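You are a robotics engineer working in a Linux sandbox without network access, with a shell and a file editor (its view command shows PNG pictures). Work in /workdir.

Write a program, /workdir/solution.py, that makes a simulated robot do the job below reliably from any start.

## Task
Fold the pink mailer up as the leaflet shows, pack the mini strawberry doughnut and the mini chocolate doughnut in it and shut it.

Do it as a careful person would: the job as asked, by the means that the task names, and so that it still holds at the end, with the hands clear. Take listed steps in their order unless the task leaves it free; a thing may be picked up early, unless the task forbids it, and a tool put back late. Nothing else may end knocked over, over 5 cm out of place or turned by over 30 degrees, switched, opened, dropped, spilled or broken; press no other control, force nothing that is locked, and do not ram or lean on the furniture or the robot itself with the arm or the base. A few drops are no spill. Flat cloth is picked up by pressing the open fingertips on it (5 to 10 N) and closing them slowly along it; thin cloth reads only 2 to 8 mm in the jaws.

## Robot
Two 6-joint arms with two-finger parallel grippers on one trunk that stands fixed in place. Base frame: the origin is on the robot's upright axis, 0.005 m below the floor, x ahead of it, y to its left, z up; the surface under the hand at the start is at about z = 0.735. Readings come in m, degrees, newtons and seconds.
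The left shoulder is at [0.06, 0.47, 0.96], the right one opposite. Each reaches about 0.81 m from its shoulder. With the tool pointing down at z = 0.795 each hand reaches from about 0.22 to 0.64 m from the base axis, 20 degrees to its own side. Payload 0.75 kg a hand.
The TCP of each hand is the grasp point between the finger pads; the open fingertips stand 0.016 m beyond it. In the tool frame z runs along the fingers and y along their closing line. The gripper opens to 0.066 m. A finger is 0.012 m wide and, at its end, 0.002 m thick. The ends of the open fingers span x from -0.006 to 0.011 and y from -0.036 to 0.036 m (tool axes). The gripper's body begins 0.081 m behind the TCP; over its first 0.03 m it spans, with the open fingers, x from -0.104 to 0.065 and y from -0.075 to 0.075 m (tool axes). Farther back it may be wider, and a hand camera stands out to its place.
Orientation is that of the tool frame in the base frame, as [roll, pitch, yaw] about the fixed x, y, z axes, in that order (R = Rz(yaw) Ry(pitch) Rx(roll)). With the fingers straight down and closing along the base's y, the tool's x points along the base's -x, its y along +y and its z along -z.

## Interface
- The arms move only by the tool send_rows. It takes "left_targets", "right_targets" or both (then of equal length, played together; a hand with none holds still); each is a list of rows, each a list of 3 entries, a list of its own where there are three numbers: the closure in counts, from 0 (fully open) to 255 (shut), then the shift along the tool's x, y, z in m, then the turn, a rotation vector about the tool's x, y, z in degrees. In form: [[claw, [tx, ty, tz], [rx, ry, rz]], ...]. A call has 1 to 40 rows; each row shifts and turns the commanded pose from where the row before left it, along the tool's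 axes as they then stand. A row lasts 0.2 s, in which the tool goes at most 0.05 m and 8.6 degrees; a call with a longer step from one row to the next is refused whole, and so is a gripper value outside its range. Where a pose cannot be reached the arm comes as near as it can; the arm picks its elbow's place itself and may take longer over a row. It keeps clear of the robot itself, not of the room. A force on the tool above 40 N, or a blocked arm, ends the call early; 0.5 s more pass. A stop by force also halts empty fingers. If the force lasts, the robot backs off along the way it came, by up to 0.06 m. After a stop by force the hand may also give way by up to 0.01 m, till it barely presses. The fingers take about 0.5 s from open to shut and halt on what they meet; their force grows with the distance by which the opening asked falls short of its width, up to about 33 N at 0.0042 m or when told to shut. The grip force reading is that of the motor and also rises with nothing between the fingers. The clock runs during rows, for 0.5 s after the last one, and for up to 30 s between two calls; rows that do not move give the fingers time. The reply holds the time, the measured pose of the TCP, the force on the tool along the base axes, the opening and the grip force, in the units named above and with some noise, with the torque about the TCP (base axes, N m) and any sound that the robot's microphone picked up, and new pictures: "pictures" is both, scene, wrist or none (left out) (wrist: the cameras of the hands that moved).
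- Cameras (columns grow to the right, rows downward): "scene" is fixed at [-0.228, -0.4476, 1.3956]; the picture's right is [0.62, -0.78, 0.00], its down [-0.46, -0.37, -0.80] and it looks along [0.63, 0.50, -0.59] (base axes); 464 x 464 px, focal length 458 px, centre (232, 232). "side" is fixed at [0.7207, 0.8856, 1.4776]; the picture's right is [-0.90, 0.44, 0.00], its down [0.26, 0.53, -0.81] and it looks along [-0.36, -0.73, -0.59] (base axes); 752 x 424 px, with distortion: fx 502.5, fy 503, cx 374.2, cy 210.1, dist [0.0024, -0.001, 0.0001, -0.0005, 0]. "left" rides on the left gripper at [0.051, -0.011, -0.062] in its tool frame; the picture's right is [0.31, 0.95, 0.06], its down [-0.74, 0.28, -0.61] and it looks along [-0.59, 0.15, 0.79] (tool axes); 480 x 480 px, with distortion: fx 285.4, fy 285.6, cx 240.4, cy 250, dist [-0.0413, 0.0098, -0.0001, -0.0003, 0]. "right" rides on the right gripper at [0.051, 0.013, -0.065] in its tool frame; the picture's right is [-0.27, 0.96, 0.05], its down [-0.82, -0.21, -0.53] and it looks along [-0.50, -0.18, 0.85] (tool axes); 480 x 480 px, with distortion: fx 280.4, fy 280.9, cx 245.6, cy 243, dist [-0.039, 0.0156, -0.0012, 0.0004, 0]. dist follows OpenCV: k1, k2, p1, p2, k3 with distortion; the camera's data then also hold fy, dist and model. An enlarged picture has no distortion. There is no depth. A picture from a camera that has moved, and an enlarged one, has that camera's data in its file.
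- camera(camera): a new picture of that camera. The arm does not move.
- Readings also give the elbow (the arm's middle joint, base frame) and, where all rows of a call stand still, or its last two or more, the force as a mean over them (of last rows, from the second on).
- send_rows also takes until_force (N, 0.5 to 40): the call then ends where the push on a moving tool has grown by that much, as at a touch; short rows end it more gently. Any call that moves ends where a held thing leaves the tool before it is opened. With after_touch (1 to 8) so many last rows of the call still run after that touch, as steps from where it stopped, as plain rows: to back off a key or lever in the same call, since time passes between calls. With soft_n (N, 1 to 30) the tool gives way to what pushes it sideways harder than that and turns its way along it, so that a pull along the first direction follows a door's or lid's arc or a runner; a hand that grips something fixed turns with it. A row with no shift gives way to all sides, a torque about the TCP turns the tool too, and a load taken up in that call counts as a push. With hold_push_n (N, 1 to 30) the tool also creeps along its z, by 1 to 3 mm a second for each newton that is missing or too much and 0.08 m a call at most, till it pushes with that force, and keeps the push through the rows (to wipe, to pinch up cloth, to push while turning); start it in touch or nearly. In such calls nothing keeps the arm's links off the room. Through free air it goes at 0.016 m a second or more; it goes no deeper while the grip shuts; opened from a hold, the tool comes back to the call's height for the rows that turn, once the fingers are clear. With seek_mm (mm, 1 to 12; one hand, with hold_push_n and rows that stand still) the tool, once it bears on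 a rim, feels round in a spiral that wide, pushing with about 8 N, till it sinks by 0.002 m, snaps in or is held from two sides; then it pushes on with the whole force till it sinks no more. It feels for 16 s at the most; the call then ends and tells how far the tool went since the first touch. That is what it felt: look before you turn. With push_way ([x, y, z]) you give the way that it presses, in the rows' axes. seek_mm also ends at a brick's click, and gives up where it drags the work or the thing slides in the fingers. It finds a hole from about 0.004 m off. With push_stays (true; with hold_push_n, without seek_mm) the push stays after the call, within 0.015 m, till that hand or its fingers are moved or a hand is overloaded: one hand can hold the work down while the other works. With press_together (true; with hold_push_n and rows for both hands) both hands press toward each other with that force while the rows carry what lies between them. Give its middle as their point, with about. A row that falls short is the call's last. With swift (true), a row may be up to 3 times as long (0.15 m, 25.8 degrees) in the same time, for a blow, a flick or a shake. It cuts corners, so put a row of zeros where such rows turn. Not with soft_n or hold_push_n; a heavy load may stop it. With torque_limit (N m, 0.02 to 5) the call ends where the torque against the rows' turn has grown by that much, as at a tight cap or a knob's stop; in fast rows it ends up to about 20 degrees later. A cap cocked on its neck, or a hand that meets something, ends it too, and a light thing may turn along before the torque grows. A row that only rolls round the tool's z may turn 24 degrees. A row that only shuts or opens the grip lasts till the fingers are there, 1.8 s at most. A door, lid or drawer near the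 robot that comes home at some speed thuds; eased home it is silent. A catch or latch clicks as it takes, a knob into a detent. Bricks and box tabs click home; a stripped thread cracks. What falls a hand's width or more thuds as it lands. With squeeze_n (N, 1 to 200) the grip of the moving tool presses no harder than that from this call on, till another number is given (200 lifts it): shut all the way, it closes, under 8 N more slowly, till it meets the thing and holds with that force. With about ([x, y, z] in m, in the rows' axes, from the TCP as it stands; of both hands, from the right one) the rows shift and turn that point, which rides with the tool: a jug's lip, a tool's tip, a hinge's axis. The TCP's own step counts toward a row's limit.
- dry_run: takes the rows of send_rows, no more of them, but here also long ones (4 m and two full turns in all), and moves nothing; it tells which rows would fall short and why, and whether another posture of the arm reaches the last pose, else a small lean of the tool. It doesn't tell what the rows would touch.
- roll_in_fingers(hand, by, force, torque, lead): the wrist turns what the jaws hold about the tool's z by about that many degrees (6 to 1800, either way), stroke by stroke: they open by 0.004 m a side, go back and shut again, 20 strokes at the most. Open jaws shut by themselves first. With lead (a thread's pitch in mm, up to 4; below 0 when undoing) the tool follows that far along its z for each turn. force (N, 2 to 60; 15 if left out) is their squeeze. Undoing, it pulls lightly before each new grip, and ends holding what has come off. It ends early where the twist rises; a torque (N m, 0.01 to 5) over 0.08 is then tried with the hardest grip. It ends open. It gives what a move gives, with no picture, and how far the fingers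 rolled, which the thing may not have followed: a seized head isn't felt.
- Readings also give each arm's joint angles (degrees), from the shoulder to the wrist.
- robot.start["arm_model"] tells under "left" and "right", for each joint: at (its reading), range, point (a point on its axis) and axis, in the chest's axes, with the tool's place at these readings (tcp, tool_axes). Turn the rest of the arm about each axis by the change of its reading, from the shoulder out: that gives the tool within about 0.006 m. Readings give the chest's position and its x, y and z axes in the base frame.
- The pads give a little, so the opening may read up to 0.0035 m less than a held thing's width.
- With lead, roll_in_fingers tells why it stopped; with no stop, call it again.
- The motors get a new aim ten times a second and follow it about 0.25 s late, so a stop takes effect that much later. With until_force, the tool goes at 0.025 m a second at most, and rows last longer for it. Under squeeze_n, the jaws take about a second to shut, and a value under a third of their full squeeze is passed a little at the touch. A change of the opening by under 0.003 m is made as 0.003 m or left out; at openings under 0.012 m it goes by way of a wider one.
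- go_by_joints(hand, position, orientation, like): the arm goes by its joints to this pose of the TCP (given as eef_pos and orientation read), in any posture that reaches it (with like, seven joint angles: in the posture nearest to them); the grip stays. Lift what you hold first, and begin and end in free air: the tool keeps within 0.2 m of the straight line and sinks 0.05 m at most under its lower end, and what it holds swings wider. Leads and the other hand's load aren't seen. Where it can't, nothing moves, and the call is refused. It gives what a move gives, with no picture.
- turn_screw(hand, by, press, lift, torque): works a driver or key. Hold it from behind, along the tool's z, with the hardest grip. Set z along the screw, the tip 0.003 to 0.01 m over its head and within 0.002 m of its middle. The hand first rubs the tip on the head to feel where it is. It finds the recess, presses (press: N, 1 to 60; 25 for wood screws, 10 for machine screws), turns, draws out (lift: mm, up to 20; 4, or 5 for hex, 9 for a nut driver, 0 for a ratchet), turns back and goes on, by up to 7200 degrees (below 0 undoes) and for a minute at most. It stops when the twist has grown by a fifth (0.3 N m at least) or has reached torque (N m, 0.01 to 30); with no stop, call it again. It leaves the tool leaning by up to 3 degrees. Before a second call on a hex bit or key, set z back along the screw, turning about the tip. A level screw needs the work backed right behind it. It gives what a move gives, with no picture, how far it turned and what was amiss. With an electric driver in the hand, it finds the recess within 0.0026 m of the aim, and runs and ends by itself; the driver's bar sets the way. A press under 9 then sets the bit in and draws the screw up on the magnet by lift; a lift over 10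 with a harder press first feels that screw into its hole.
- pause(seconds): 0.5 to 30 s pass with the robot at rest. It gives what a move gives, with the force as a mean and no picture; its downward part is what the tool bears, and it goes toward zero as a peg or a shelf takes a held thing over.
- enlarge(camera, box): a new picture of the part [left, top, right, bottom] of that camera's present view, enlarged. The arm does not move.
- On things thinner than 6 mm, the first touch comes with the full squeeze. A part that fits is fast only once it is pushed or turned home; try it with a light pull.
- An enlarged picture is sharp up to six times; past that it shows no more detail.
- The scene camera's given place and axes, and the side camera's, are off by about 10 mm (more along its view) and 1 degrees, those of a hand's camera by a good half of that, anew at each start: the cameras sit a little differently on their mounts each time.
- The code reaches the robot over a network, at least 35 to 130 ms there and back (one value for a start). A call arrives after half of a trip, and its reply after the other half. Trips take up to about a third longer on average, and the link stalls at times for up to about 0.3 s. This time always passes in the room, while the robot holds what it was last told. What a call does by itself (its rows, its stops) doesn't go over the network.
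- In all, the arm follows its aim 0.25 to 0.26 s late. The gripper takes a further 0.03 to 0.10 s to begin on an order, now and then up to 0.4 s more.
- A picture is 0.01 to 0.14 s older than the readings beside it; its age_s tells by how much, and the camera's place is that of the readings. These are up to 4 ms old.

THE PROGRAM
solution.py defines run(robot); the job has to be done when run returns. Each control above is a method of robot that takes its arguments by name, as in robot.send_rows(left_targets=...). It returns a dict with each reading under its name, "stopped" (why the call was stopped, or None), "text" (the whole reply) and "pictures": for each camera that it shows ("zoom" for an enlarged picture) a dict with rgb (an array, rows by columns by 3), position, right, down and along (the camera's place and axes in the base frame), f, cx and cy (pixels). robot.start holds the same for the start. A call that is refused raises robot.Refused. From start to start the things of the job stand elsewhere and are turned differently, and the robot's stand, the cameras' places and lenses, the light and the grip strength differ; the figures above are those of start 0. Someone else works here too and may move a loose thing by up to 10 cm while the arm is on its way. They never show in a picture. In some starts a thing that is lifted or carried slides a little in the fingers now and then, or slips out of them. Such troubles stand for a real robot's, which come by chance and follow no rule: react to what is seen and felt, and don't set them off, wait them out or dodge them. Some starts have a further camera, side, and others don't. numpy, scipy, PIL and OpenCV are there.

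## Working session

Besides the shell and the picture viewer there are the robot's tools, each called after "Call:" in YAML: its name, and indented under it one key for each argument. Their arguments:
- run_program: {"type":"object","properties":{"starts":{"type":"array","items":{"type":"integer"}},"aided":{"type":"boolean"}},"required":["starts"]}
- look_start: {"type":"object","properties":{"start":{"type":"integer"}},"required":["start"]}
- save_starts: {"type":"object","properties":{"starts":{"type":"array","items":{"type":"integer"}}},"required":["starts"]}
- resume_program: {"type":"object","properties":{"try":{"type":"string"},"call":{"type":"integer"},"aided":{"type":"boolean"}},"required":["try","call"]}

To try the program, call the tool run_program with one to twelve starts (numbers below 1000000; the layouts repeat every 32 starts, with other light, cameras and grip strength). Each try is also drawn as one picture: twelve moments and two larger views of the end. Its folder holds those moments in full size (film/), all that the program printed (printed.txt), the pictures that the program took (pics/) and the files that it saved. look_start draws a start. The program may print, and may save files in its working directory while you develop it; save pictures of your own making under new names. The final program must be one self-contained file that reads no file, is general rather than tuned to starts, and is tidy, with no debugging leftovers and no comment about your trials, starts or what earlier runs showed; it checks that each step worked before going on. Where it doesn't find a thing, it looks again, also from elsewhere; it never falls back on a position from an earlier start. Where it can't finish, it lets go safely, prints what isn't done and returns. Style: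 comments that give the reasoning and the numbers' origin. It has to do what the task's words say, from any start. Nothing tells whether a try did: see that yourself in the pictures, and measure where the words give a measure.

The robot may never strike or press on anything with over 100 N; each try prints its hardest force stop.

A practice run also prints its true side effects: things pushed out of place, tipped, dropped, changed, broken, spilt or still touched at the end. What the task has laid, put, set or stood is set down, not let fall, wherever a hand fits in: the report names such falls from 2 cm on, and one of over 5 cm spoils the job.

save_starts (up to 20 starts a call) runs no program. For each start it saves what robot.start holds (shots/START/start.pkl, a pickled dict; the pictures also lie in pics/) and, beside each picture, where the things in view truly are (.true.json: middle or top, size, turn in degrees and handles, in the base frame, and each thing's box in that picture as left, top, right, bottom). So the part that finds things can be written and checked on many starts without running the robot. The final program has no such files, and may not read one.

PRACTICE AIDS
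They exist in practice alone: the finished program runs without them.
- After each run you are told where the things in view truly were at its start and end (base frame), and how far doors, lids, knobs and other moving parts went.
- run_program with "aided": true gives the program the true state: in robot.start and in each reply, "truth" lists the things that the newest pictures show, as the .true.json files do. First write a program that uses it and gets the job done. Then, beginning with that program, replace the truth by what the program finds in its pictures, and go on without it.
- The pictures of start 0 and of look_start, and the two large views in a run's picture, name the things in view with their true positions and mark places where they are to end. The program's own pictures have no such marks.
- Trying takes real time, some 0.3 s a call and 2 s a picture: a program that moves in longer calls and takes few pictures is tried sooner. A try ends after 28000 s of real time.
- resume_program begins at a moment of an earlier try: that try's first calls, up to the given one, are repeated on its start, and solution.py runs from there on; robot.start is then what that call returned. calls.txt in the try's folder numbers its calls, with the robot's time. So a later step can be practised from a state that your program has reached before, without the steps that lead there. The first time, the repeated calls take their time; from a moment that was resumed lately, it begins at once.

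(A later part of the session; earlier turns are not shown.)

```bash
cd /workdir && ls -la . src dev && cat src/a_geom.py src/b_arm.py
```

```text
.:
total 56
drwxr-xr-x  8 agent agent  4096 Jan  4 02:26 .
drwxr-xr-x 22 root  root   4096 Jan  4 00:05 ..
drwxr-xr-x  2 agent agent  4096 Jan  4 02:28 dev
drwxr-xr-x  2 agent agent  4096 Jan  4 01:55 pics
drwxr-xr-x 42 agent agent  4096 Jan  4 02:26 runs
drwxr-xr-x 34 agent agent  4096 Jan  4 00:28 shots
-rw-r--r--  1 agent agent 16291 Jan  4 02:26 solution.py
drwxr-xr-x  2 agent agent  4096 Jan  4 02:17 src
drwxr-xr-x  3 agent agent  4096 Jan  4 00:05 start0

dev:
total 104
drwxr-xr-x 2 agent agent  4096 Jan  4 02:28 .
drwxr-xr-x 8 agent agent  4096 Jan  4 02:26 ..
-rw-r--r-- 1 agent agent  1140 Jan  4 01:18 band.py
-rw-r--r-- 1 agent agent  3808 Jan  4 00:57 calfit.py
-rw-r--r-- 1 agent agent  2023 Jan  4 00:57 calmodel.py
-rw-r--r-- 1 agent agent  3274 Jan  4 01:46 e1.py
-rw-r--r-- 1 agent agent  1298 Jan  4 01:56 e2.py
-rw-r--r-- 1 agent agent  1993 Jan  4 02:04 e3.py
-rw-r--r-- 1 agent agent  1067 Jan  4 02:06 e4.py
-rw-r--r-- 1 agent agent  1002 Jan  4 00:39 geom0.py
-rw-r--r-- 1 agent agent  2937 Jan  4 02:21 h1.py
-rw-r--r-- 1 agent agent  7930 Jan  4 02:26 hooks.py
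-rw-r--r-- 1 agent agent  1696 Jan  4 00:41 kin.py
-rwxr-xr-x 1 agent agent   270 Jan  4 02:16 last
-rw-r--r-- 1 agent agent  1842 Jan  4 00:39 lib0.py
-rw-r--r-- 1 agent agent  1310 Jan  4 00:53 lib1.py
-rw-r--r-- 1 agent agent 10669 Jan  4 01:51 lib2.py
-rwxr-xr-x 1 agent agent   159 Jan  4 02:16 mk
-rw-r--r-- 1 agent agent   525 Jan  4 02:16 mock.py
-rw-r--r-- 1 agent agent   546 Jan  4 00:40 mont.py
-rw-r--r-- 1 agent agent  2560 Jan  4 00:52 outline.py
-rw-r--r-- 1 agent agent   897 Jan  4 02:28 q.py
-rw-r--r-- 1 agent agent  1175 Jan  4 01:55 top.py

src:
total 32
drwxr-xr-x 2 agent agent  4096 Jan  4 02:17 .
drwxr-xr-x 8 agent agent  4096 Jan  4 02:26 ..
-rw-r--r-- 1 agent agent  1839 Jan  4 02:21 a_geom.py
-rw-r--r-- 1 agent agent 11447 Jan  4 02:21 b_arm.py
-rw-r--r-- 1 agent agent  3310 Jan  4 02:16 c_mailer.py
-rw-r--r-- 1 agent agent  1136 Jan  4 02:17 e_job.py
"""Folds the pink mailer, packs the two doughnuts and shuts the lid.

Lengths are in mm and angles in degrees (joint angles in radians) unless a name says otherwise.
"""
import re
from collections import namedtuple

import cv2
import numpy as np
from scipy.ndimage import gaussian_filter1d, map_coordinates
from scipy.optimize import least_squares
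from scipy.spatial.transform import Rotation

X, Y, Z = np.eye(3)
NO_FORCE = (0, 0, 0)


class Trouble(Exception):
    """A step cannot be done, or did not work."""


def vec(*values):
    return np.array(values, float)


def unit(v):
    return np.asarray(v, float) / np.linalg.norm(v)


def turn(axis, degrees):
    return spin(axis, np.radians(degrees))


def spin(axis, radians):
    x, y, z = axis
    k = np.array([[0, -z, y], [z, 0, -x], [-y, x, 0]], float)
    return np.eye(3) + np.sin(radians) * k + (1 - np.cos(radians)) * k @ k


def turn_between(r0, r1):
    """Rotation vector (degrees, in r0's axes) that leads from r0 to r1."""
    return Rotation.from_matrix(r0.T @ r1).as_rotvec(degrees=True)


class Pose:
    """A rigid motion; calling it moves points."""

    def __init__(self, p=(0, 0, 0), r=np.eye(3)):
        self.p, self.r = np.asarray(p, float), r

    def __call__(self, points):
        return np.asarray(points, float) @ self.r.T + self.p

    def __mul__(self, other):
        return Pose(self(other.p), self.r @ other.r)

    def inverse(self):
        return Pose(-self.p @ self.r, self.r.T)


def aim(azimuth, dip, roll=0, lean=0):
    """Tool orientation that points along `azimuth`, `dip` below the level.

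    At roll 0 the jaws close level and the hand camera hangs below. `lean` then tips
    the whole hand toward -x.
    """
    level = np.column_stack([-Z, Y, X])
    return turn(Y, -lean) @ turn(Z, azimuth) @ turn(Y, dip) @ level @ turn(Z, roll)


# ---------------------------------------------------------------- arms

# Link sizes, from robot.start["arm_model"].
UPPER_ARM = vec(59.55, 0, 300)
FOREARM, WRIST_TO_TCP = 300.0, 200.0
ELBOW_STRAIGHT = np.arctan2(UPPER_ARM[0], UPPER_ARM[2])
# The joints' ranges, less a margin for the offsets that commands are given.
Q_LOW = np.radians([-170, -100, 15, -170, -100, -170])
Q_HIGH = np.radians([170, 68, 175, 170, 123, 170])
FINGERTIP = vec(2.1, 0, 16)  # the middle between the finger ends, in the tool frame
OPEN = 66.0
# The joints give way like springs (N mm per radian), so a force is had by aiming beyond.
JOINT_STIFFNESS = 1e3 * vec(100, 265, 227, 25, 80, 10)

Step = namedtuple("Step", "q width force")


class Arm:
    """Kinematics of one arm, its errors, and what it was last told."""

    def __init__(self, name, reading):
        self.name = name
        self.side = 1 if name == "left" else -1
        self.shoulder = vec(60, 470 * self.side, 960.2)
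        self.q_error = np.zeros(6)  # true joint angles less the read ones
        self.base_error = np.zeros(3)
        self.now = Step(self.read(reading), 1e3 * reading[name + "_width"], np.zeros(3))
        self.command = self.now.q
        self.last_moved = self.now.q
        self.heading = np.zeros(6)  # the way in which each joint last moved

    def links(self, q):
        """The pose of each link at its joint, then that of the TCP."""
        waist = Pose(self.shoulder, spin(Z, q[0]))
        upper = waist * Pose(r=spin(Y, q[1]))
        elbow = upper * Pose(UPPER_ARM, spin(Y, q[2]))
        forearm = elbow * Pose(FOREARM * Z, spin(Z, q[3]))
        wrist = forearm * Pose(r=spin(Y, q[4]))
        flange = wrist * Pose(r=spin(Z, q[5]))
        return waist, upper, elbow, forearm, wrist, flange, flange * Pose(WRIST_TO_TCP * Z)

    def tcp(self, q):
        return self.links(q)[-1]

    def inverse(self, tcp, like=None):
        """Joint angles for a TCP pose; the wrist is flipped only where that is nearer to `like`."""
        w = tcp.p - WRIST_TO_TCP * tcp.r[:, 2] - self.shoulder
        upper = np.linalg.norm(UPPER_ARM)
        far = min(np.linalg.norm(w), upper + FOREARM - 0.01)
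        slope = np.arctan2(np.hypot(w[0], w[1]), w[2])
        q0 = np.arctan2(w[1], w[0])
        q1 = slope - np.arccos((upper**2 + far**2 - FOREARM**2) / (2 * upper * far)) - ELBOW_STRAIGHT
        q2 = slope + np.arccos((FOREARM**2 + far**2 - upper**2) / (2 * FOREARM * far)) - q1
        m = (spin(Z, q0) @ spin(Y, q1 + q2)).T @ tcp.r
        q3, q4, q5 = np.arctan2(m[1, 2], m[0, 2]), np.arccos(min(m[2, 2], 1)), np.arctan2(m[2, 1], -m[2, 0])
        both = vec(q0, q1, q2, q3, q4, q5), vec(q0, q1, q2, q3 + np.pi, -q4, q5 + np.pi)
        if like is None:
            return both[0]
        return min(((q + np.pi) % (2 * np.pi) - np.pi for q in both), key=lambda q: np.abs(q - like).sum())

    def read(self, reading):
        """Joint angles of a reading; the pose is given with more digits than the angles are."""
        j, m = reading[self.name + "_joint angles"], -self.side
        r = Rotation.from_euler("xyz", reading[self.name + "_orientation"], degrees=True).as_matrix()
        tcp = Pose(1e3 * np.array(reading[self.name + "_eef_pos"]), r)
        return self.inverse(tcp, np.radians([m * j[0], j[1], j[3], m * j[4], j[5], m * j[6]]))

    def as_read(self, q):
        d, m = np.degrees(q), -self.side
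        return [m * d[0], d[1], 0.0, d[2], m * d[3], d[4], m * d[5]]

    def true_tcp(self, q):
        return Pose(self.base_error) * self.tcp(q + self.q_error)

    def tip(self, q):
        """Where the fingertips truly are when the joints read q."""
        return self.true_tcp(q) * Pose(FINGERTIP)

    def solve(self, tip, like=None):
        tcp = Pose(-self.base_error) * tip * Pose(-FINGERTIP)
        q = self.inverse(tcp, like) - self.q_error
        if (q < Q_LOW).any() or (q > Q_HIGH).any():
            raise Trouble(f"the {self.name} hand cannot reach {tip.p.round()} (joints {np.degrees(q).round()})")
        return q

    def joint_torques(self, links, point, force, joints=6):
        axes = (Z, Y, Y, Z, Y, Z)
        return vec(*[np.cross(point - link.p, force) @ link.r @ axis * (j < joints)
                     for j, (link, axis) in enumerate(zip(links, axes))])

    def aim_for(self, step):
        """The joint command under which the arm comes to rest at step.q, pushing with step.force."""
        q, links = step.q, self.links(step.q)
        # Each link's mass (kg) and its centre; they give the sag and the load-dependent friction.
        masses = ((1, 0.79, (20, 0, 226)), (2, 0.32, (0, 0, 106)), (3, 0.41, (0, 0, -49)),
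                  (4, 0.2, (0, 0, 70)), (5, 0.6, (-25, 0, 110)))
        weight = 1e-3 * sum(self.joint_torques(links, links[k](c), -9.81 * m * Z, k + 1) for k, m, c in masses)
        sag = vec(0, 0.172, 0.15, 0.5, 0, 0) * weight
        friction = vec(0.17, 0.55 + 0.068 * abs(weight[1]), 0.45, 0.24, 0.26, 0.2)
        change = q - self.last_moved
        moves = (np.abs(change) > 1e-3) | (change * self.heading > 0)
        self.heading = np.where(moves, np.sign(change), self.heading)
        self.last_moved = np.where(moves, q, self.last_moved)
        push = self.joint_torques(links, links[-1](FINGERTIP), step.force) / JOINT_STIFFNESS
        return q + np.radians(friction * self.heading - sag) + push

    def row(self, step):
        """The row that leads from the last command to this step."""
        before = self.tcp(self.command)
        self.command, self.now = self.aim_for(step), step
        after = self.tcp(self.command)
        closure = float(np.clip(255 * (1 - step.width / OPEN), 0, 255))
        return [closure, (1e-3 * (after.p - before.p) @ before.r).tolist(), turn_between(before.r, after.r).tolist()]


class Rig:
    """Plays joint paths on the robot."""

    def __init__(self, robot):
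        self.robot = robot
        self.reading = robot.start
        self.arms = {1: Arm("left", robot.start), -1: Arm("right", robot.start)}

    def sync(self, arm):
        """Rows are relative and their errors add up; an absolute move makes the command known again."""
        tcp = arm.tcp(arm.command)
        self.reading = self.robot.go_by_joints(
            hand=arm.name, position=(1e-3 * tcp.p).tolist(), like=arm.as_read(arm.command),
            orientation=Rotation.from_matrix(tcp.r).as_euler("xyz", degrees=True).tolist())

    def play(self, paths, **options):
        """paths: {arm: steps}. One more row at the end lets the joints arrive."""
        done, count = 0, 1 + max(len(path) for path in paths.values())
        while done < count:
            batch = range(done, min(done + 40, count))
            rows = {arm.name + "_targets": [arm.row(path[min(i, len(path) - 1)]) for i in batch]
                    for arm, path in paths.items()}
            self.reading = self.robot.send_rows(**rows, **options)
            text, stopped = self.reading["text"], self.reading["stopped"]
            if not stopped and "out of reach" not in text:
                done = batch.stop
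                continue
            for arm in paths:
                arm.command = arm.read(self.reading)
                arm.now = Step(arm.command, arm.now.width, np.zeros(3))
                self.sync(arm)
            # Card that brushes both fingers counts as held, so it may "leave the tool" harmlessly.
            row = re.search(r"stopped in row (\d+).*left the tool", text)
            if not row:
                raise Trouble(f"a move was cut short: {stopped or 'out of reach'}")
            done += int(row.group(1))

    def width(self, arm):
        return 1e3 * self.reading[arm.name + "_width"]


class To(namedtuple("To", "p r width force finger", defaults=(None, None, None, None, 0))):
    """A waypoint; what is left out stays as it is.

    p is the middle between the fingertips, or with finger = +1 or -1 the end of the pad
    on that side of the tool's y. force is what the hand is to push with.
    """


class Hand:
    """An arm as seen from a frame on the table.

    With mirror = -1 the frame's y is turned round, so that a move written for the left
    side of the mailer serves the right side too.
    """

    def __init__(self, rig, arm, frame, mirror):
        self.rig, self.arm, self.frame = rig, arm, frame
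        self.flip = np.diag([1.0, mirror, 1.0])

    def to_base(self, p, r):
        return self.frame() * Pose(self.flip @ p, self.flip @ r @ self.flip)

    def from_base(self, pose):
        local = self.frame().inverse() * pose
        return Pose(self.flip @ local.p, self.flip @ local.r @ self.flip)

    def pose(self):
        return self.from_base(self.arm.tip(self.arm.now.q))

    def measured(self):
        return self.from_base(self.arm.tip(self.arm.read(self.rig.reading)))

    def path(self, ways, pace):
        """Steps along straight lines through the waypoints, `pace` mm a row at most."""
        last, here, steps = self.arm.now, self.pose(), []
        for way in ways:
            r = here.r if way.r is None else way.r
            width = last.width if way.width is None else way.width
            p = here.p if way.p is None else vec(*way.p) - r[:, 1] * way.finger * width / 2
            force = last.force if way.force is None else self.frame().r @ self.flip @ way.force
            swing = turn_between(here.r, r)
            count = int(np.ceil(max(1, np.linalg.norm(p - here.p) / pace, np.linalg.norm(swing) / 5,
                                    np.linalg.norm(force - last.force) / 6,
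                                    abs(way.finger * (width - last.width)) / 6)))
            q = last.q
            for t in np.arange(1, count + 1) / count:
                between = here.r @ Rotation.from_rotvec(t * swing, degrees=True).as_matrix()
                q, before = self.arm.solve(self.to_base(here.p + t * (p - here.p), between), q), q
                if np.abs(q - before).max() > 1.0:
                    raise Trouble(f"the {self.arm.name} wrist would have to flip over")
                steps.append(Step(q, last.width + t * (width - last.width), last.force + t * (force - last.force)))
            last, here = steps[-1], Pose(p, r)
        return steps

    def move(self, *ways, pace=8, dwell=0.0, **options):
        steps = self.path(ways, pace)
        self.rig.play({self.arm: steps + steps[-1:] * round(dwell / 0.2)}, **options)

    def travel(self, way):
        """Goes through free air by the joints, which keeps clear of the wrist's singular pose."""
        start = self.arm.now
        width = start.width if way.width is None else way.width
        tip = self.to_base(vec(*way.p) - way.r[:, 1] * way.finger * width / 2, way.r)
        goal = self.arm.solve(tip)
        count = 1 + int(np.abs(goal - start.q).max() / np.radians(10))
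        while True:
            qs = np.linspace(start.q, goal, count + 1)
            tcps = [self.arm.tcp(q) for q in qs]
            if all(np.linalg.norm(b.p - a.p) < 25 and np.linalg.norm(turn_between(a.r, b.r)) < 5.5
                   for a, b in zip(tcps, tcps[1:])):
                break
            count += 1 + count // 8
        self.rig.play({self.arm: [Step(q, width, np.zeros(3)) for q in qs[1:]]})
        self.rig.sync(self.arm)

    def shift(self, offset, **options):
        self.move(To(force=NO_FORCE), To(self.pose().p + offset), **options)

    def width(self):
        return self.rig.width(self.arm)
```

```bash
cd /workdir && cat src/c_mailer.py src/e_job.py dev/hooks.py dev/mk dev/last dev/q.py
```

```text
# ---------------------------------------------------------------- the mailer

# The mailer's frame lies on the table under the middle of its floor: u points to the lid,
# v to the left. The sizes were measured on rectified pictures of the flat blank.
CARD = 2.7
FLOOR_U, FLOOR_V = 47.4, 93.2
EAR_V, EAR_END = 89.85, 133.7
TOP_V, INNER_V, INNER_END = 164.3, 171.15, 240.7
LID_U, FLAP_U, FLAP_END, WING_V = 118.5, 210.0, 275.8, 82.0

Panel = namedtuple("Panel", "parent pivot axis outline")


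def both_halves(half):
    return half + [(u, -v) for u, v in half[::-1] if v]


def make_panels():
    """Panels by name, parents first. Names of paired panels carry their side, +1 for the left."""
    panels = {
        "floor": Panel(None, (0, 0), Z, both_halves([(-FLOOR_U, FLOOR_V), (FLOOR_U, FLOOR_V)])),
        "front": Panel("floor", (-FLOOR_U, 0), Y, both_halves(
            [(-107.5, 0), (-109.1, 5.8), (-113, 9.6), (-118.4, 11.2), (-118.4, EAR_V), (-FLOOR_U, EAR_V)])),
        "back": Panel("floor", (FLOOR_U, 0), -Y, both_halves([(FLOOR_U, EAR_V), (LID_U, EAR_V)])),
        "lid": Panel("back", (LID_U, 0), -Y, both_halves([(LID_U, WING_V), (FLAP_U, WING_V)])),
        "flap": Panel("lid", (FLAP_U, 0), -Y, both_halves(
            [(FLAP_U, 78), (253.5, 77.9), (261.2, 76.4), (268.5, 72), (274, 64), (FLAP_END, 55)])),
    }
    ear = [(50.9, EAR_V), (50.9, 129.3), (55, EAR_END), (100.7, EAR_END), (115.4, 108.8), (116.5, EAR_V)]
    wing = [(122, WING_V), (122.8, 93), (126, 103.5), (130, 111), (139.5, 124.7), (148, 134),
            (160.3, 144.5), (181.8, 144.6), (204.8, WING_V)]
    inner = [(-45, INNER_V), (-42, INNER_END), (-10.4, INNER_END), (-8.1, 243.8),
             (8.1, 243.8), (10.4, INNER_END), (42, INNER_END), (45, INNER_V)]
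    for side in (1, -1):
        for name, parent, hinge, outline in (
                ("front ear", "front", EAR_V, [(-u, v) for u, v in ear]),
                ("back ear", "back", EAR_V, ear),
                ("wing", "lid", WING_V, wing),
                ("outer", "floor", FLOOR_V, [(-49.2, FLOOR_V), (-49.2, TOP_V), (49.2, TOP_V), (49.2, FLOOR_V)]),
                ("top", ("outer", side), TOP_V, [(-45, TOP_V), (-45, INNER_V), (45, INNER_V), (45, TOP_V)]),
                ("inner", ("top", side), INNER_V, inner)):
            panels[name, side] = Panel(parent, (0, side * hinge), side * X, [(u, side * v) for u, v in outline])
    return panels


PANELS = make_panels()


def crease(name, angle):
    """The motion of a panel against its parent; creases turn about the middle of the card."""
    panel = PANELS[name]
    pivot, r = vec(*panel.pivot, CARD / 2), turn(panel.axis, angle)
    return Pose(pivot - r @ pivot, r)


class Mailer:
    """Where the mailer lies and how far each crease is folded."""

    def __init__(self, centre, yaw):
        self.centre, self.yaw = vec(*centre), yaw
        self.angles = dict.fromkeys(PANELS, 0.0)

    def frame(self):
        return Pose(self.centre, turn(Z, self.yaw))

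    def panel_poses(self):
        """For each panel, the motion from its place in the flat blank to the base frame."""
        poses = {None: self.frame()}
        for name, panel in PANELS.items():
            poses[name] = poses[panel.parent] * crease(name, self.angles[name])
        del poses[None]
        return poses


class Job:
    def hands(self, side):
        """The hand on that side of the mailer and the other one, seen as if it were the left side."""
        return [Hand(self.rig, self.rig.arms[s], self.mailer.frame, side) for s in (side, -side)]

    def hold(self, hand, u, v, r, width=0, force=14):
        z = CARD + 5 * abs(r[2, 0]) + 1.5 * abs(r[2, 1])
        hand.move(To((u, v, z + 15), r, width))
        hand.move(To((u, v, z)), To(force=(0, 0, -force)), pace=3)

    def lift_edge(self, hand, fold, edge, out, r, width, finger, top, push=5):
        edge, out = vec(*edge, 0), vec(*out, 0)
        hand.move(To(edge + 8 * out + 8 * Z, r, width, NO_FORCE, finger))
        bite = edge - 2 * out
        hand.move(To(edge + 5 * out, force=-2 * Z, finger=finger), To(edge + out, finger=finger),
                  To(bite, force=-push * out - 2 * Z, finger=finger), To(), To(),
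                  *[To(fold(a)(bite), force=fold(a).r @ (-push * out), finger=finger)
                    for a in range(7, top + 1, 7)], pace=12)
        self.note('lift', hand)
        hand.move(To(force=NO_FORCE), To(hand.pose().p + 25 * out + 12 * Z))


# ================= DEV HOOKS
import pickle, traceback, copy
np.set_printoptions(suppress=True,linewidth=200,precision=1)
CAL={12:{1:([0.78,-0.39,0.41,-2.99,0.81,-0.48],[4.58,3.47,-0.12]),-1:([-0.25,0.29,-0.41,0.67,-0.06,-0.56],[-2.33,-0.58,-0.17]),'z':720.5},
     15:{1:([-0.41,-0.13,-0.48,0.66,-0.63,0.06],[-3.24,1.1,-2.51]),-1:([-0.48,-0.24,0.45,1.22,-0.29,0.6],[-0.18,-0.92,-0.69]),'z':737.8}}
TN={'front wall':'front','back wall':'back','lid':'lid','tuck flap':'flap'}
for _a,_s in(('left',1),('right',-1)):
    for _c,_d in(('front ear','front ear'),('back ear','back ear'),('outer wall','outer'),('wall top','top'),('inner wall','inner'),('lid wing','wing')): TN[_a+' '+_c]=(_d,_s)
def short(k): return k if isinstance(k,str) else 'LR'[k[1]<0]+{'front ear':'fe','back ear':'be','outer':'o','top':'t','inner':'i','wing':'w'}[k[0]]
_out=[]
def log(*a):
    if not _out: _out.append(open('log.txt','w'))
    print(*a,file=_out[0],flush=True)
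HAND_BOXES={'rail':((-27,23),(-75,75),(-127,-97)),'cam':((40,63),(-25,25),(-95,-75)),'brk':((-106,-62),(-25,25),(-160,-110)),'body':((-37,33),(-35,35),(-236,-127))}
def hand_cloud(w):
    P=[];N=[]
    for s in range(10,98,6):
        for a in(-1,0,1):
            for b in(-1,1):
                for t in(0,1): P.append((a*(5+.27*s),b*(w/2+t*min(2+.37*s,28)),-s)); N.append('fing%d'%s)
    for n,B in HAND_BOXES.items():
        g=np.stack(np.meshgrid(*[np.linspace(a,b,2+int(abs(b-a)/10)) for a,b in B]),-1).reshape(-1,3); P+=list(g); N+=[n]*len(g)
    return np.array(P,float),np.array(N)
def card_dist(m,P):
    out={}
    for n,T in m.panel_poses().items():
        L=T.inverse()(P); O=np.array(PANELS[n].outline,float); A=O[None]; D=np.roll(O,-1,0)[None]-A; d=L[:,None,:2]-A
        t=np.clip((d*D).sum(2)/(D*D).sum(2),0,1); e=np.linalg.norm(d-t[...,None]*D,axis=2).min(1)
        with np.errstate(all='ignore'): ins=(((d[...,1]<0)!=(d[...,1]<D[...,1]))&(d[...,0]<D[...,0]*d[...,1]/D[...,1])).sum(1)%2==1
        out[n]=np.hypot(e*~ins,L[:,2]-1.35)
    return out
class Proxy:
    def __init__(s,robot,n=0): s.r=robot; s.n=n; s.start=robot.start; s.Refused=robot.Refused; s.T={}; s.fresh=set(); s.take(robot.start)
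    def take(s,r):
        for t in r.get('truth') or []: s.T[t['name']]=t; s.fresh.add(t['name'])
    def __getattr__(s,k):
        f=getattr(s.r,k)
        def g(**kw):
            r=f(**kw); s.n+=1
            if k in('send_rows','go_by_joints'): s.fresh=set()
            if r.get('pictures'): s.take(r)
            ex=[l for l in r['text'].split('\n') if l and not l.startswith(('t:','left_','right_','chest','left joints','right joints','stops so far'))] if k=='send_rows' else []
            if ex: log('  >>#%d'%s.n,' / '.join(ex)[:200])
            return r
        return g
def true_state(px,m):
    T=px.T; b=T['pink mailer']; A=[(0,0)];B=[b['centre'][:2]]
    for n,k in TN.items():
        t=T.get('pink mailer '+n)
        if t and 'pink mailer '+n in px.fresh: m.angles[k]=t['now']
    z=Mailer((0,0,0),0); z.angles=m.angles; PP=z.panel_poses(); A=[];B=[]
    for n,k in TN.items():
        if 'pink mailer '+n in px.fresh and (isinstance(k,str) or k[0] in('outer','top','inner')): A.append(PP[k]((*PANELS[k].pivot,1.35))[:2]); B.append(T['pink mailer '+n]['pivot'][:2])
    if 'pink mailer' in px.fresh: A.append((0,0)); B.append(b['centre'][:2])
    A=np.array(A);B=np.array(B)*1e3; y0=b['yaw']+90
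    x=least_squares(lambda x:np.r_[(A@turn(Z,x[2])[:2,:2].T+x[:2]-B).ravel(),(x[2]-y0)*('pink mailer' in px.fresh)],[*m.centre[:2],y0]).x
    m.centre[:2]=x[:2]; m.yaw=x[2]
def fmt(m,px=None,prev=None):
    return '(%.1f %.1f %.1f)'%(*m.centre[:2],m.yaw)+(' tilt%d'%px.T['pink mailer']['tilt'] if px and px.T['pink mailer']['tilt'] else '')+' '+' '.join('%s=%.0f'%(short(k),v) for k,v in m.angles.items() if abs(v-(prev[k] if prev else 0))>=1.5)
class Dev:
    """mixin: truth instead of vision"""
    def truth(s):
        px=s.rig.robot
        if not hasattr(s,'tm'): s.tm=copy.deepcopy(s.mailer); s.shown=dict.fromkeys(PANELS,0.)
        if getattr(px,'mock',0): return s.mailer
        if not px.fresh:
            for c in s.fixed: px.camera(camera=c)
        true_state(px,s.tm); return s.tm
    def note(s,tag,*hands,zoom=None):
        m=s.truth(); px=s.rig.robot
        if getattr(px,'mock',0): return
        log('%s#%d'%(tag,px.n),*['%s e%s w%.1f'%(h.measured().p.round(),(h.measured().p-h.pose().p).round(),h.width()) for h in hands],'|',fmt(m,px,s.shown))
        s.shown.update({k:v for k,v in m.angles.items() if abs(v-s.shown[k])>=1.5})
        if zoom: s.zoom(*([] if zoom==1 else zoom))
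    def zoom(s,cams=('scene','side'),at=(0,0,60),hw=190):
        if getattr(s.rig.robot,'mock',0): return
        for cn in cams:
            if cn not in s.fixed: continue
            cam=s.fixed[cn]; d=s.mailer.frame()(at)/1e3-cam['position']; z=d@cam['along']
            c=np.array([d@cam['right']/z*cam['f']+cam['cx'],d@cam['down']/z*cam['f']+cam['cy']]); w=hw/1e3/z*cam['f']; H,W=cam['rgb'].shape[:2]
            s.rig.robot.enlarge(camera=cn,box=[max(0,c[0]-w),max(0,c[1]-w),min(W,c[0]+w),min(H,c[1]+w)])
    def see(s,*a,**k):
        m=s.truth(); s.mailer.centre=m.centre.copy(); s.mailer.yaw=m.yaw; s.mailer.angles=dict(m.angles)
    def save(s,name):
        px=s.rig.robot
        if getattr(px,'mock',0): return
        rd=s.rig.reading; s.rig.robot=None; s.rig.reading={k:v for k,v in rd.items() if k!='pictures'}
        d=dict(s.__dict__); d['rig']={k:dict(a.__dict__,now=tuple(a.now)) for k,a in s.rig.arms.items()}
        for k in('mailer','tm'):
            if k in d: d[k]=d[k].__dict__
        pickle.dump((d,px.n,px.T),open(name+'.pkl','wb')); s.rig.robot=px; log('SAVED',name,px.n)
def make_job(robot,start,state=None):
    J=type('J',(Dev,Job),{}); s=J.__new__(J); mock=type(robot).__name__=='Mock'
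    px=robot if mock else Proxy(robot); px.mock=mock; s.rig=Rig(px)
    if state:
        d,px.n,px.T=pickle.load(open('/workdir/runs/'+state+'.pkl','rb')); px.fresh=set()
        for k,a in d.pop('rig').items(): s.rig.arms[k].__dict__.update(a,now=Step(*a['now']))
        for k in('mailer','tm'):
            if k in d: m=Mailer((0,0,0),0); m.__dict__.update(d[k]); d[k]=m
        s.__dict__.update(d)
    else:
        s.fixed={k:v for k,v in robot.start['pictures'].items() if k in('scene','side')}
        s.mailer=Mailer((350,-19,CAL[start]['z']),5); s.see()
        for k,a in s.rig.arms.items(): a.q_error=np.radians(CAL[start][k][0]); a.base_error=vec(*CAL[start][k][1]); s.rig.sync(a)
    play=s.rig.play
    def checked(paths,**kw):
        import sys
        f=sys._getframe(1)
        while f.f_code.co_name in('move','travel','shift'): f=f.f_back
        tag='%s:%d'%(f.f_code.co_name,f.f_lineno); bad={}
        def worst(k,v,info):
            if k not in bad or v<bad[k][0]: bad[k]=(v,info)
        for arm,path in paths.items():
            o=s.rig.arms[-arm.side]; ob=o.tip(o.now.q).inverse()
            for st in path[::-2]:
                P,N=hand_cloud(st.width); W=arm.tip(st.q)(P); z=W[:,2]-s.mailer.centre[2]; z[:36]=99
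                if z.min()<4: worst('table',z.min(),N[z.argmin()])
                d=np.maximum(W[:,0]-168,W[:,2]-833)
                if d.min()<15: worst('platform',d.min(),N[d.argmin()])
                if abs(st.q[4])<.2: worst('singular',abs(np.degrees(st.q[4])),'')
                L=ob(W)
                for n,B in HAND_BOXES.items():
                    B=np.array(B); d=np.maximum(B[:,0]-L,L-B[:,1]).max(1)
                    if d.min()<8 and o not in paths: worst('hands',d.min(),N[d.argmin()]+'/'+n)
        for k,(v,i) in bad.items(): log('!!',tag,arm.name,k,'%.0f'%v,i)
        return play(paths,**kw)
    s.rig.play=checked
    return s
def dev_run(fn,robot,start,state=None):
    try: fn(make_job(robot,start,state))
    except Exception as e: log(' < '.join('%s:%d'%(f.name,f.lineno) for f in traceback.extract_tb(e.__traceback__)[:0:-1]),repr(e))
#!/bin/sh
# stdin = experiment; builds solution.py and dry-runs it on a mock
cd /workdir; cat src/[a-y]_*.py dev/hooks.py - > solution.py; python3 dev/mock.py
#!/bin/sh
d=$(ls -d /workdir/runs/* | sort -V | tail -1); echo $d; sed 's/  */ /g; s/\[ /[/g; s/ \]/]/g; s/\. / /g; s/\.\]/]/g' $d/log.txt
ls $d/pics/*zoom.png >/dev/null 2>&1 && python3 /workdir/dev/mont.py /workdir/pics/m.png ${1:-4} ${2:-400} $d/pics/*zoom.png; true
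import sys,glob
for f in sorted(glob.glob('/workdir/src/[a-y]_*.py'))+['/workdir/dev/hooks.py']: exec(open(f).read())
_st=pickle.load(open('/workdir/shots/12/start.pkl','rb')); ARMS={1:Arm('left',_st),-1:Arm('right',_st)}
SN={short(k):k for k in PANELS}
def M(**a):
    m=Mailer((0,0,0),0)
    for k,v in a.items():
        for n in ([k] if k in SN else ['L'+k,'R'+k]): m.angles[SN[n]]=v
    return m
def Q(p,r,m,w=0,side=1,finger=0,skip=22,xc=350,tag='',n=4):
    p=vec(*p)-r[:,1]*finger*w/2; P,N=hand_cloud(w); k=P[:,2]<-skip; W=Pose(p,r)(P[k]); N=N[k]
    D={short(n):d for n,d in card_dist(m,W).items()}; D['table']=W[:,2]; D['plat']=np.maximum(W[:,0]+xc-168,W[:,2]-113)
    a=ARMS[side]; q=a.inverse(Pose(p+(xc,0,720),r)*Pose(-FINGERTIP))
    print(tag,p.round(),np.degrees(q).round(),' '.join('%s/%s:%.0f'%(n,N[d.argmin()],d.min()) for n,d in sorted(D.items(),key=lambda x:x[1].min())[:n]))
```

```bash
cd /workdir && cat dev/h1.py dev/e1.py
```

```text
def ear_flat(j,side,wall):
    near,far=j.hands(side); u=80 if wall=='back' else -72; name=(wall+' ear',1)
    r=aim(-90,85,-90)
    near.travel(To((u,150,70),r,30,finger=1))
    j.lift_edge(near,lambda a:crease(name,a),(u,EAR_END),(0,1),r,30,1,56); j.note('rest'); j.see()
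    a0=j.mailer.angles[wall+' ear',side] or 20; h=44*np.sin(np.radians(a0))
    near.move(To((u,138,3),finger=1))
    near.move(*[To(crease(name,a)((u,EAR_END,0))-(h-3)*Z,force=(0,-2,0),finger=1) for a in np.linspace(a0,85,8)],pace=5); j.note('up',near)
    near.move(*[To(crease(name,a)((u,EAR_V+33,0)),force=crease(name,a).r@Z*1.6,finger=1) for a in np.linspace(95,152,6)],dwell=4,pace=5); j.note('over',near)
    near.move(To(force=NO_FORCE),*[To(crease(name,a)((u,EAR_V+36,0)),finger=1) for a in (130,105,80)],To((u,100,80),finger=1)); j.note('rest'); j.see()
def wall_by_ear(j,side,wall):
    near,far=j.hands(side); u=92 if wall=='back' else -92; roll=90 if wall=='back' else -90
    near.travel(To((u,100,120),aim(-90,90,roll),30)); near.move(To((u,90,70)),To((u,90,27))); near.move(To(width=0),dwell=1.6,squeeze_n=7)
    W=lambda a,k=1:To(crease(wall,a)((u,90,27)),aim(-90,90,roll,a*(.4 if wall=='back' else -.15)),force=crease(wall,a).r@Z*3*k)
    near.move(*[W(a) for a in range(10,91,10)],dwell=3); j.note('raised',near,zoom=1)
    near.move(W(70,.4),W(52,0)); near.move(To(width=25),dwell=.6,squeeze_n=200); near.move(To(near.pose().p-near.pose().r[:,2]*70)); j.note('rest'); j.see()
def roll(j,side,lean=5):
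    near,far=j.hands(side)
    Tin=lambda o,t,i:crease(('outer',1),o)*crease(('top',1),t)*crease(('inner',1),i)
    r=aim(-90,84,-90); near.travel(To((20,255,90),r,66,finger=1))
    j.lift_edge(near,lambda a:Tin(0,a/2,a/2),(25,INNER_END),(0,1),r,66,1,70); j.note('rest'); j.see()
    def S(o,t,s,el,w=0,f=0):
        T=Tin(o,min(t/2,14),t-min(t/2,14))
        return To(T((0,INNER_V+s,-1)),aim(-90,el,-90,lean*(o>50)),w,T.r@Z*f,-1)
    near.move(To((0,250,70)),To((0,255,30),aim(-90,42,-90),0),To((0,250,6)),To((0,222,6)))
    near.move(S(25,15,42,35),S(45,30,40,25),S(55,40,40,25,66,1)); j.note('up',near)
    near.move(S(70,55,40,28,66,2),S(85,70,40,40,66,2)); j.note('up',near)
    near.move(S(90,95,40,45,64,2)); j.note('up',near,zoom=1)
    near.move(S(90,112,40,55,50,2),S(90,130,42,65,41,2),pace=4); j.note('up',near)
    near.move(S(90,150,44,80,30,2),pace=4); j.note('up',near)
    near.move(S(90,166,46,90,20,1),pace=4); j.note('up',near); j.save('rolled')
    near.move(To((0,90,33),width=0,force=NO_FORCE),pace=4,dwell=1); j.note('pinch',near,zoom=1); j.save('pinched')
def exp0(j):
    near,far=j.hands(1); r=aim(88,48)
    far.travel(To((0,-35,60),r,0)); j.hold(far,0,-35,r,force=16)
    ear_flat(j,1,'back'); ear_flat(j,1,'front'); j.save('ears')
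def exp(j):
    near,far=j.hands(1); r=aim(88,48)
    wall_by_ear(j,1,'front'); wall_by_ear(j,1,'back'); j.save('walls')
    far.shift((0,0,15)); j.hold(far,0,-55,r)
    roll(j,1)
O=np.zeros(3)
def flift(x,h,H,e,n,R,top,F=5,da=7,pre=2):
    """friction lift: H(a) hinge transform, e edge point, n outward normal"""
    e=np.array([*e,0.]); n=np.array([*n,0.])
    x.H(h,'down',(e+8*n+[0,0,8],R),air=True)
    x.H(h,'lift',(e+5*n,None,None,(0,0,-2)),(e+1*n,),(e-pre*n,None,None,-F*n+[0,0,-2]),(None,),(None,),*[(ap(H(a),e-pre*n),None,None,H(a)[:3,:3]@(-F*n)) for a in np.arange(da,top+.1,da)],look=1,step=12)
def back(x):
    RH=tool(35,60,-20)
    RS=frame(dirv(-90,85),[0,1,0]); x.tip['left']=fing(15)
    x.play('over',left=x.joint('left',(85,142,40),RS,claw(30)),right=x.joint('right',(-28,20,40),RH,255),air=True)
    x.hold('right',(-28,20),RH,F=14)
    flift(x,'left',lambda a:hinge((0,89.85),(1,0,0),a),(85,133.7),(0,1),RS,56)
    x.L('off',(None,None,None,O),((85,140,50),),look=1); x.reframe()
    x.tip['left']=fing(33)
    W=lambda b,v,az,el,r=55,d=0,k=1:(ap(Tback(b),(47.4+r,v,d)),frame(dirv(az,el),Tback(b*.65)[:3,:3]@[0,0,-1]),None,Tback(b)[:3,2]*k*3.*.47*b/r)
    x.L('pre',((98,145,30),W(0,0,-90,28)[1],0),((98,145,10),),air=True)
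    x.L('scoop',((98,142,2),),((100,93,2),),step=5,look=1)
    x.L('up',W(10,89,-90,26),look=1,step=4)
    x.L('up',W(20,88,-90,24),W(30,88,-90,22),look=1,step=4)
    x.L('up',W(45,88,-90,20),W(60,88,-90,18),look=1)
    x.L('up',W(75,88,-92,17),W(90,88,-94,16),W(102,88,-95,16),look=2,rest=20)
    x.L('relax',W(80,92,-92,17,k=.5),W(60,94,-90,18,k=0),W(42,96,-90,20,k=0),look=1)
    x.L('out',W(42,165,-90,20,k=0),look=1)
def back2(x):
    x.reframe(); x.tip['left']=TIP; b0=55
    W=lambda b,v,az,el,r=60,d=-2:(ap(Tback(b),(47.4+r,v,d)),tool(az,el),255,Tback(b)[:3,2]*3.*max(0,min(b-b0,.47*b))/r)
    x.free('right',15); x.R('open',(None,None,0)); x.hold('right',(0,-156),tool(90,65),F=16)
    x.L('pre',W(40,165,-105,22),W(40,70,-110,22),W(55,60,-118,18),look=1)
    x.L('push',W(75,60,-120,15),W(90,60,-122,18),look=1)
    x.L('push',W(105,60,-120,28),W(120,60,-115,40),look=1)
    x.L('push',W(135,60,-110,50),W(148,60,-105,58),W(160,60,-100,65),look=2,rest=20)
    b0=95; x.L('relax',W(148,60,-105,58),W(135,60,-110,50),W(120,60,-115,40),W(105,60,-120,28),W(90,60,-122,18),W(75,65,-120,15),W(70,165,-110,18),look=2)
def front(x):
    x.reframe(); x.tip['left']=fing(15)
    RS=frame(dirv(0,85),[-1,0,0]); 
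    x.free('right',15); x.R('shut',(None,None,255)); x.hold('right',(-25,-10),tool(70,60),F=14)
    x.play('over',left=x.joint('left',(-60,170,90),tool(-60,85,0),claw(30)))
    x.tip['left']=fing(-15); RS=frame(dirv(0,87),[1,0,0])
    x.L('over',((-126,70,50),RS),air=True)
    flift(x,'left',Tfront,(-118.4,70),(-1,0),RS,49,F=6)
    x.L('off',(None,None,None,O),((-122,70,60),),look=2); x.reframe()
def front2(x):
    x.free('right',15); x.R('open',((0,-156,30),tool(90,65),0)); x.hold('right',(0,-156),tool(90,65),F=16)
    a0=x.T['F']['now']
    def W(a,r,dz=0,el=85): return ap(Tfront(a),(-47.4-r,50,0))+[0,0,dz],frame(dirv(0,el),[1,0,0]),None,Tfront(a)[:3,2]*3.*max(0,min(a-a0,.47*a))/r
    x.L('down',((-122,50,8),),air=True)
    x.L('push',*[W(a,71,-18) for a in np.linspace(a0,90,7)],look=1)
    x.L('push',*[W(a,56,el=85-(a-90)/5) for a in np.linspace(100,160,7)],look=2,rest=20)
    a0=95
    x.L('relax',*[W(a,56,el=85-(a-90)/5) for a in np.linspace(150,75,7)],((-75,50,100),),look=2)
```

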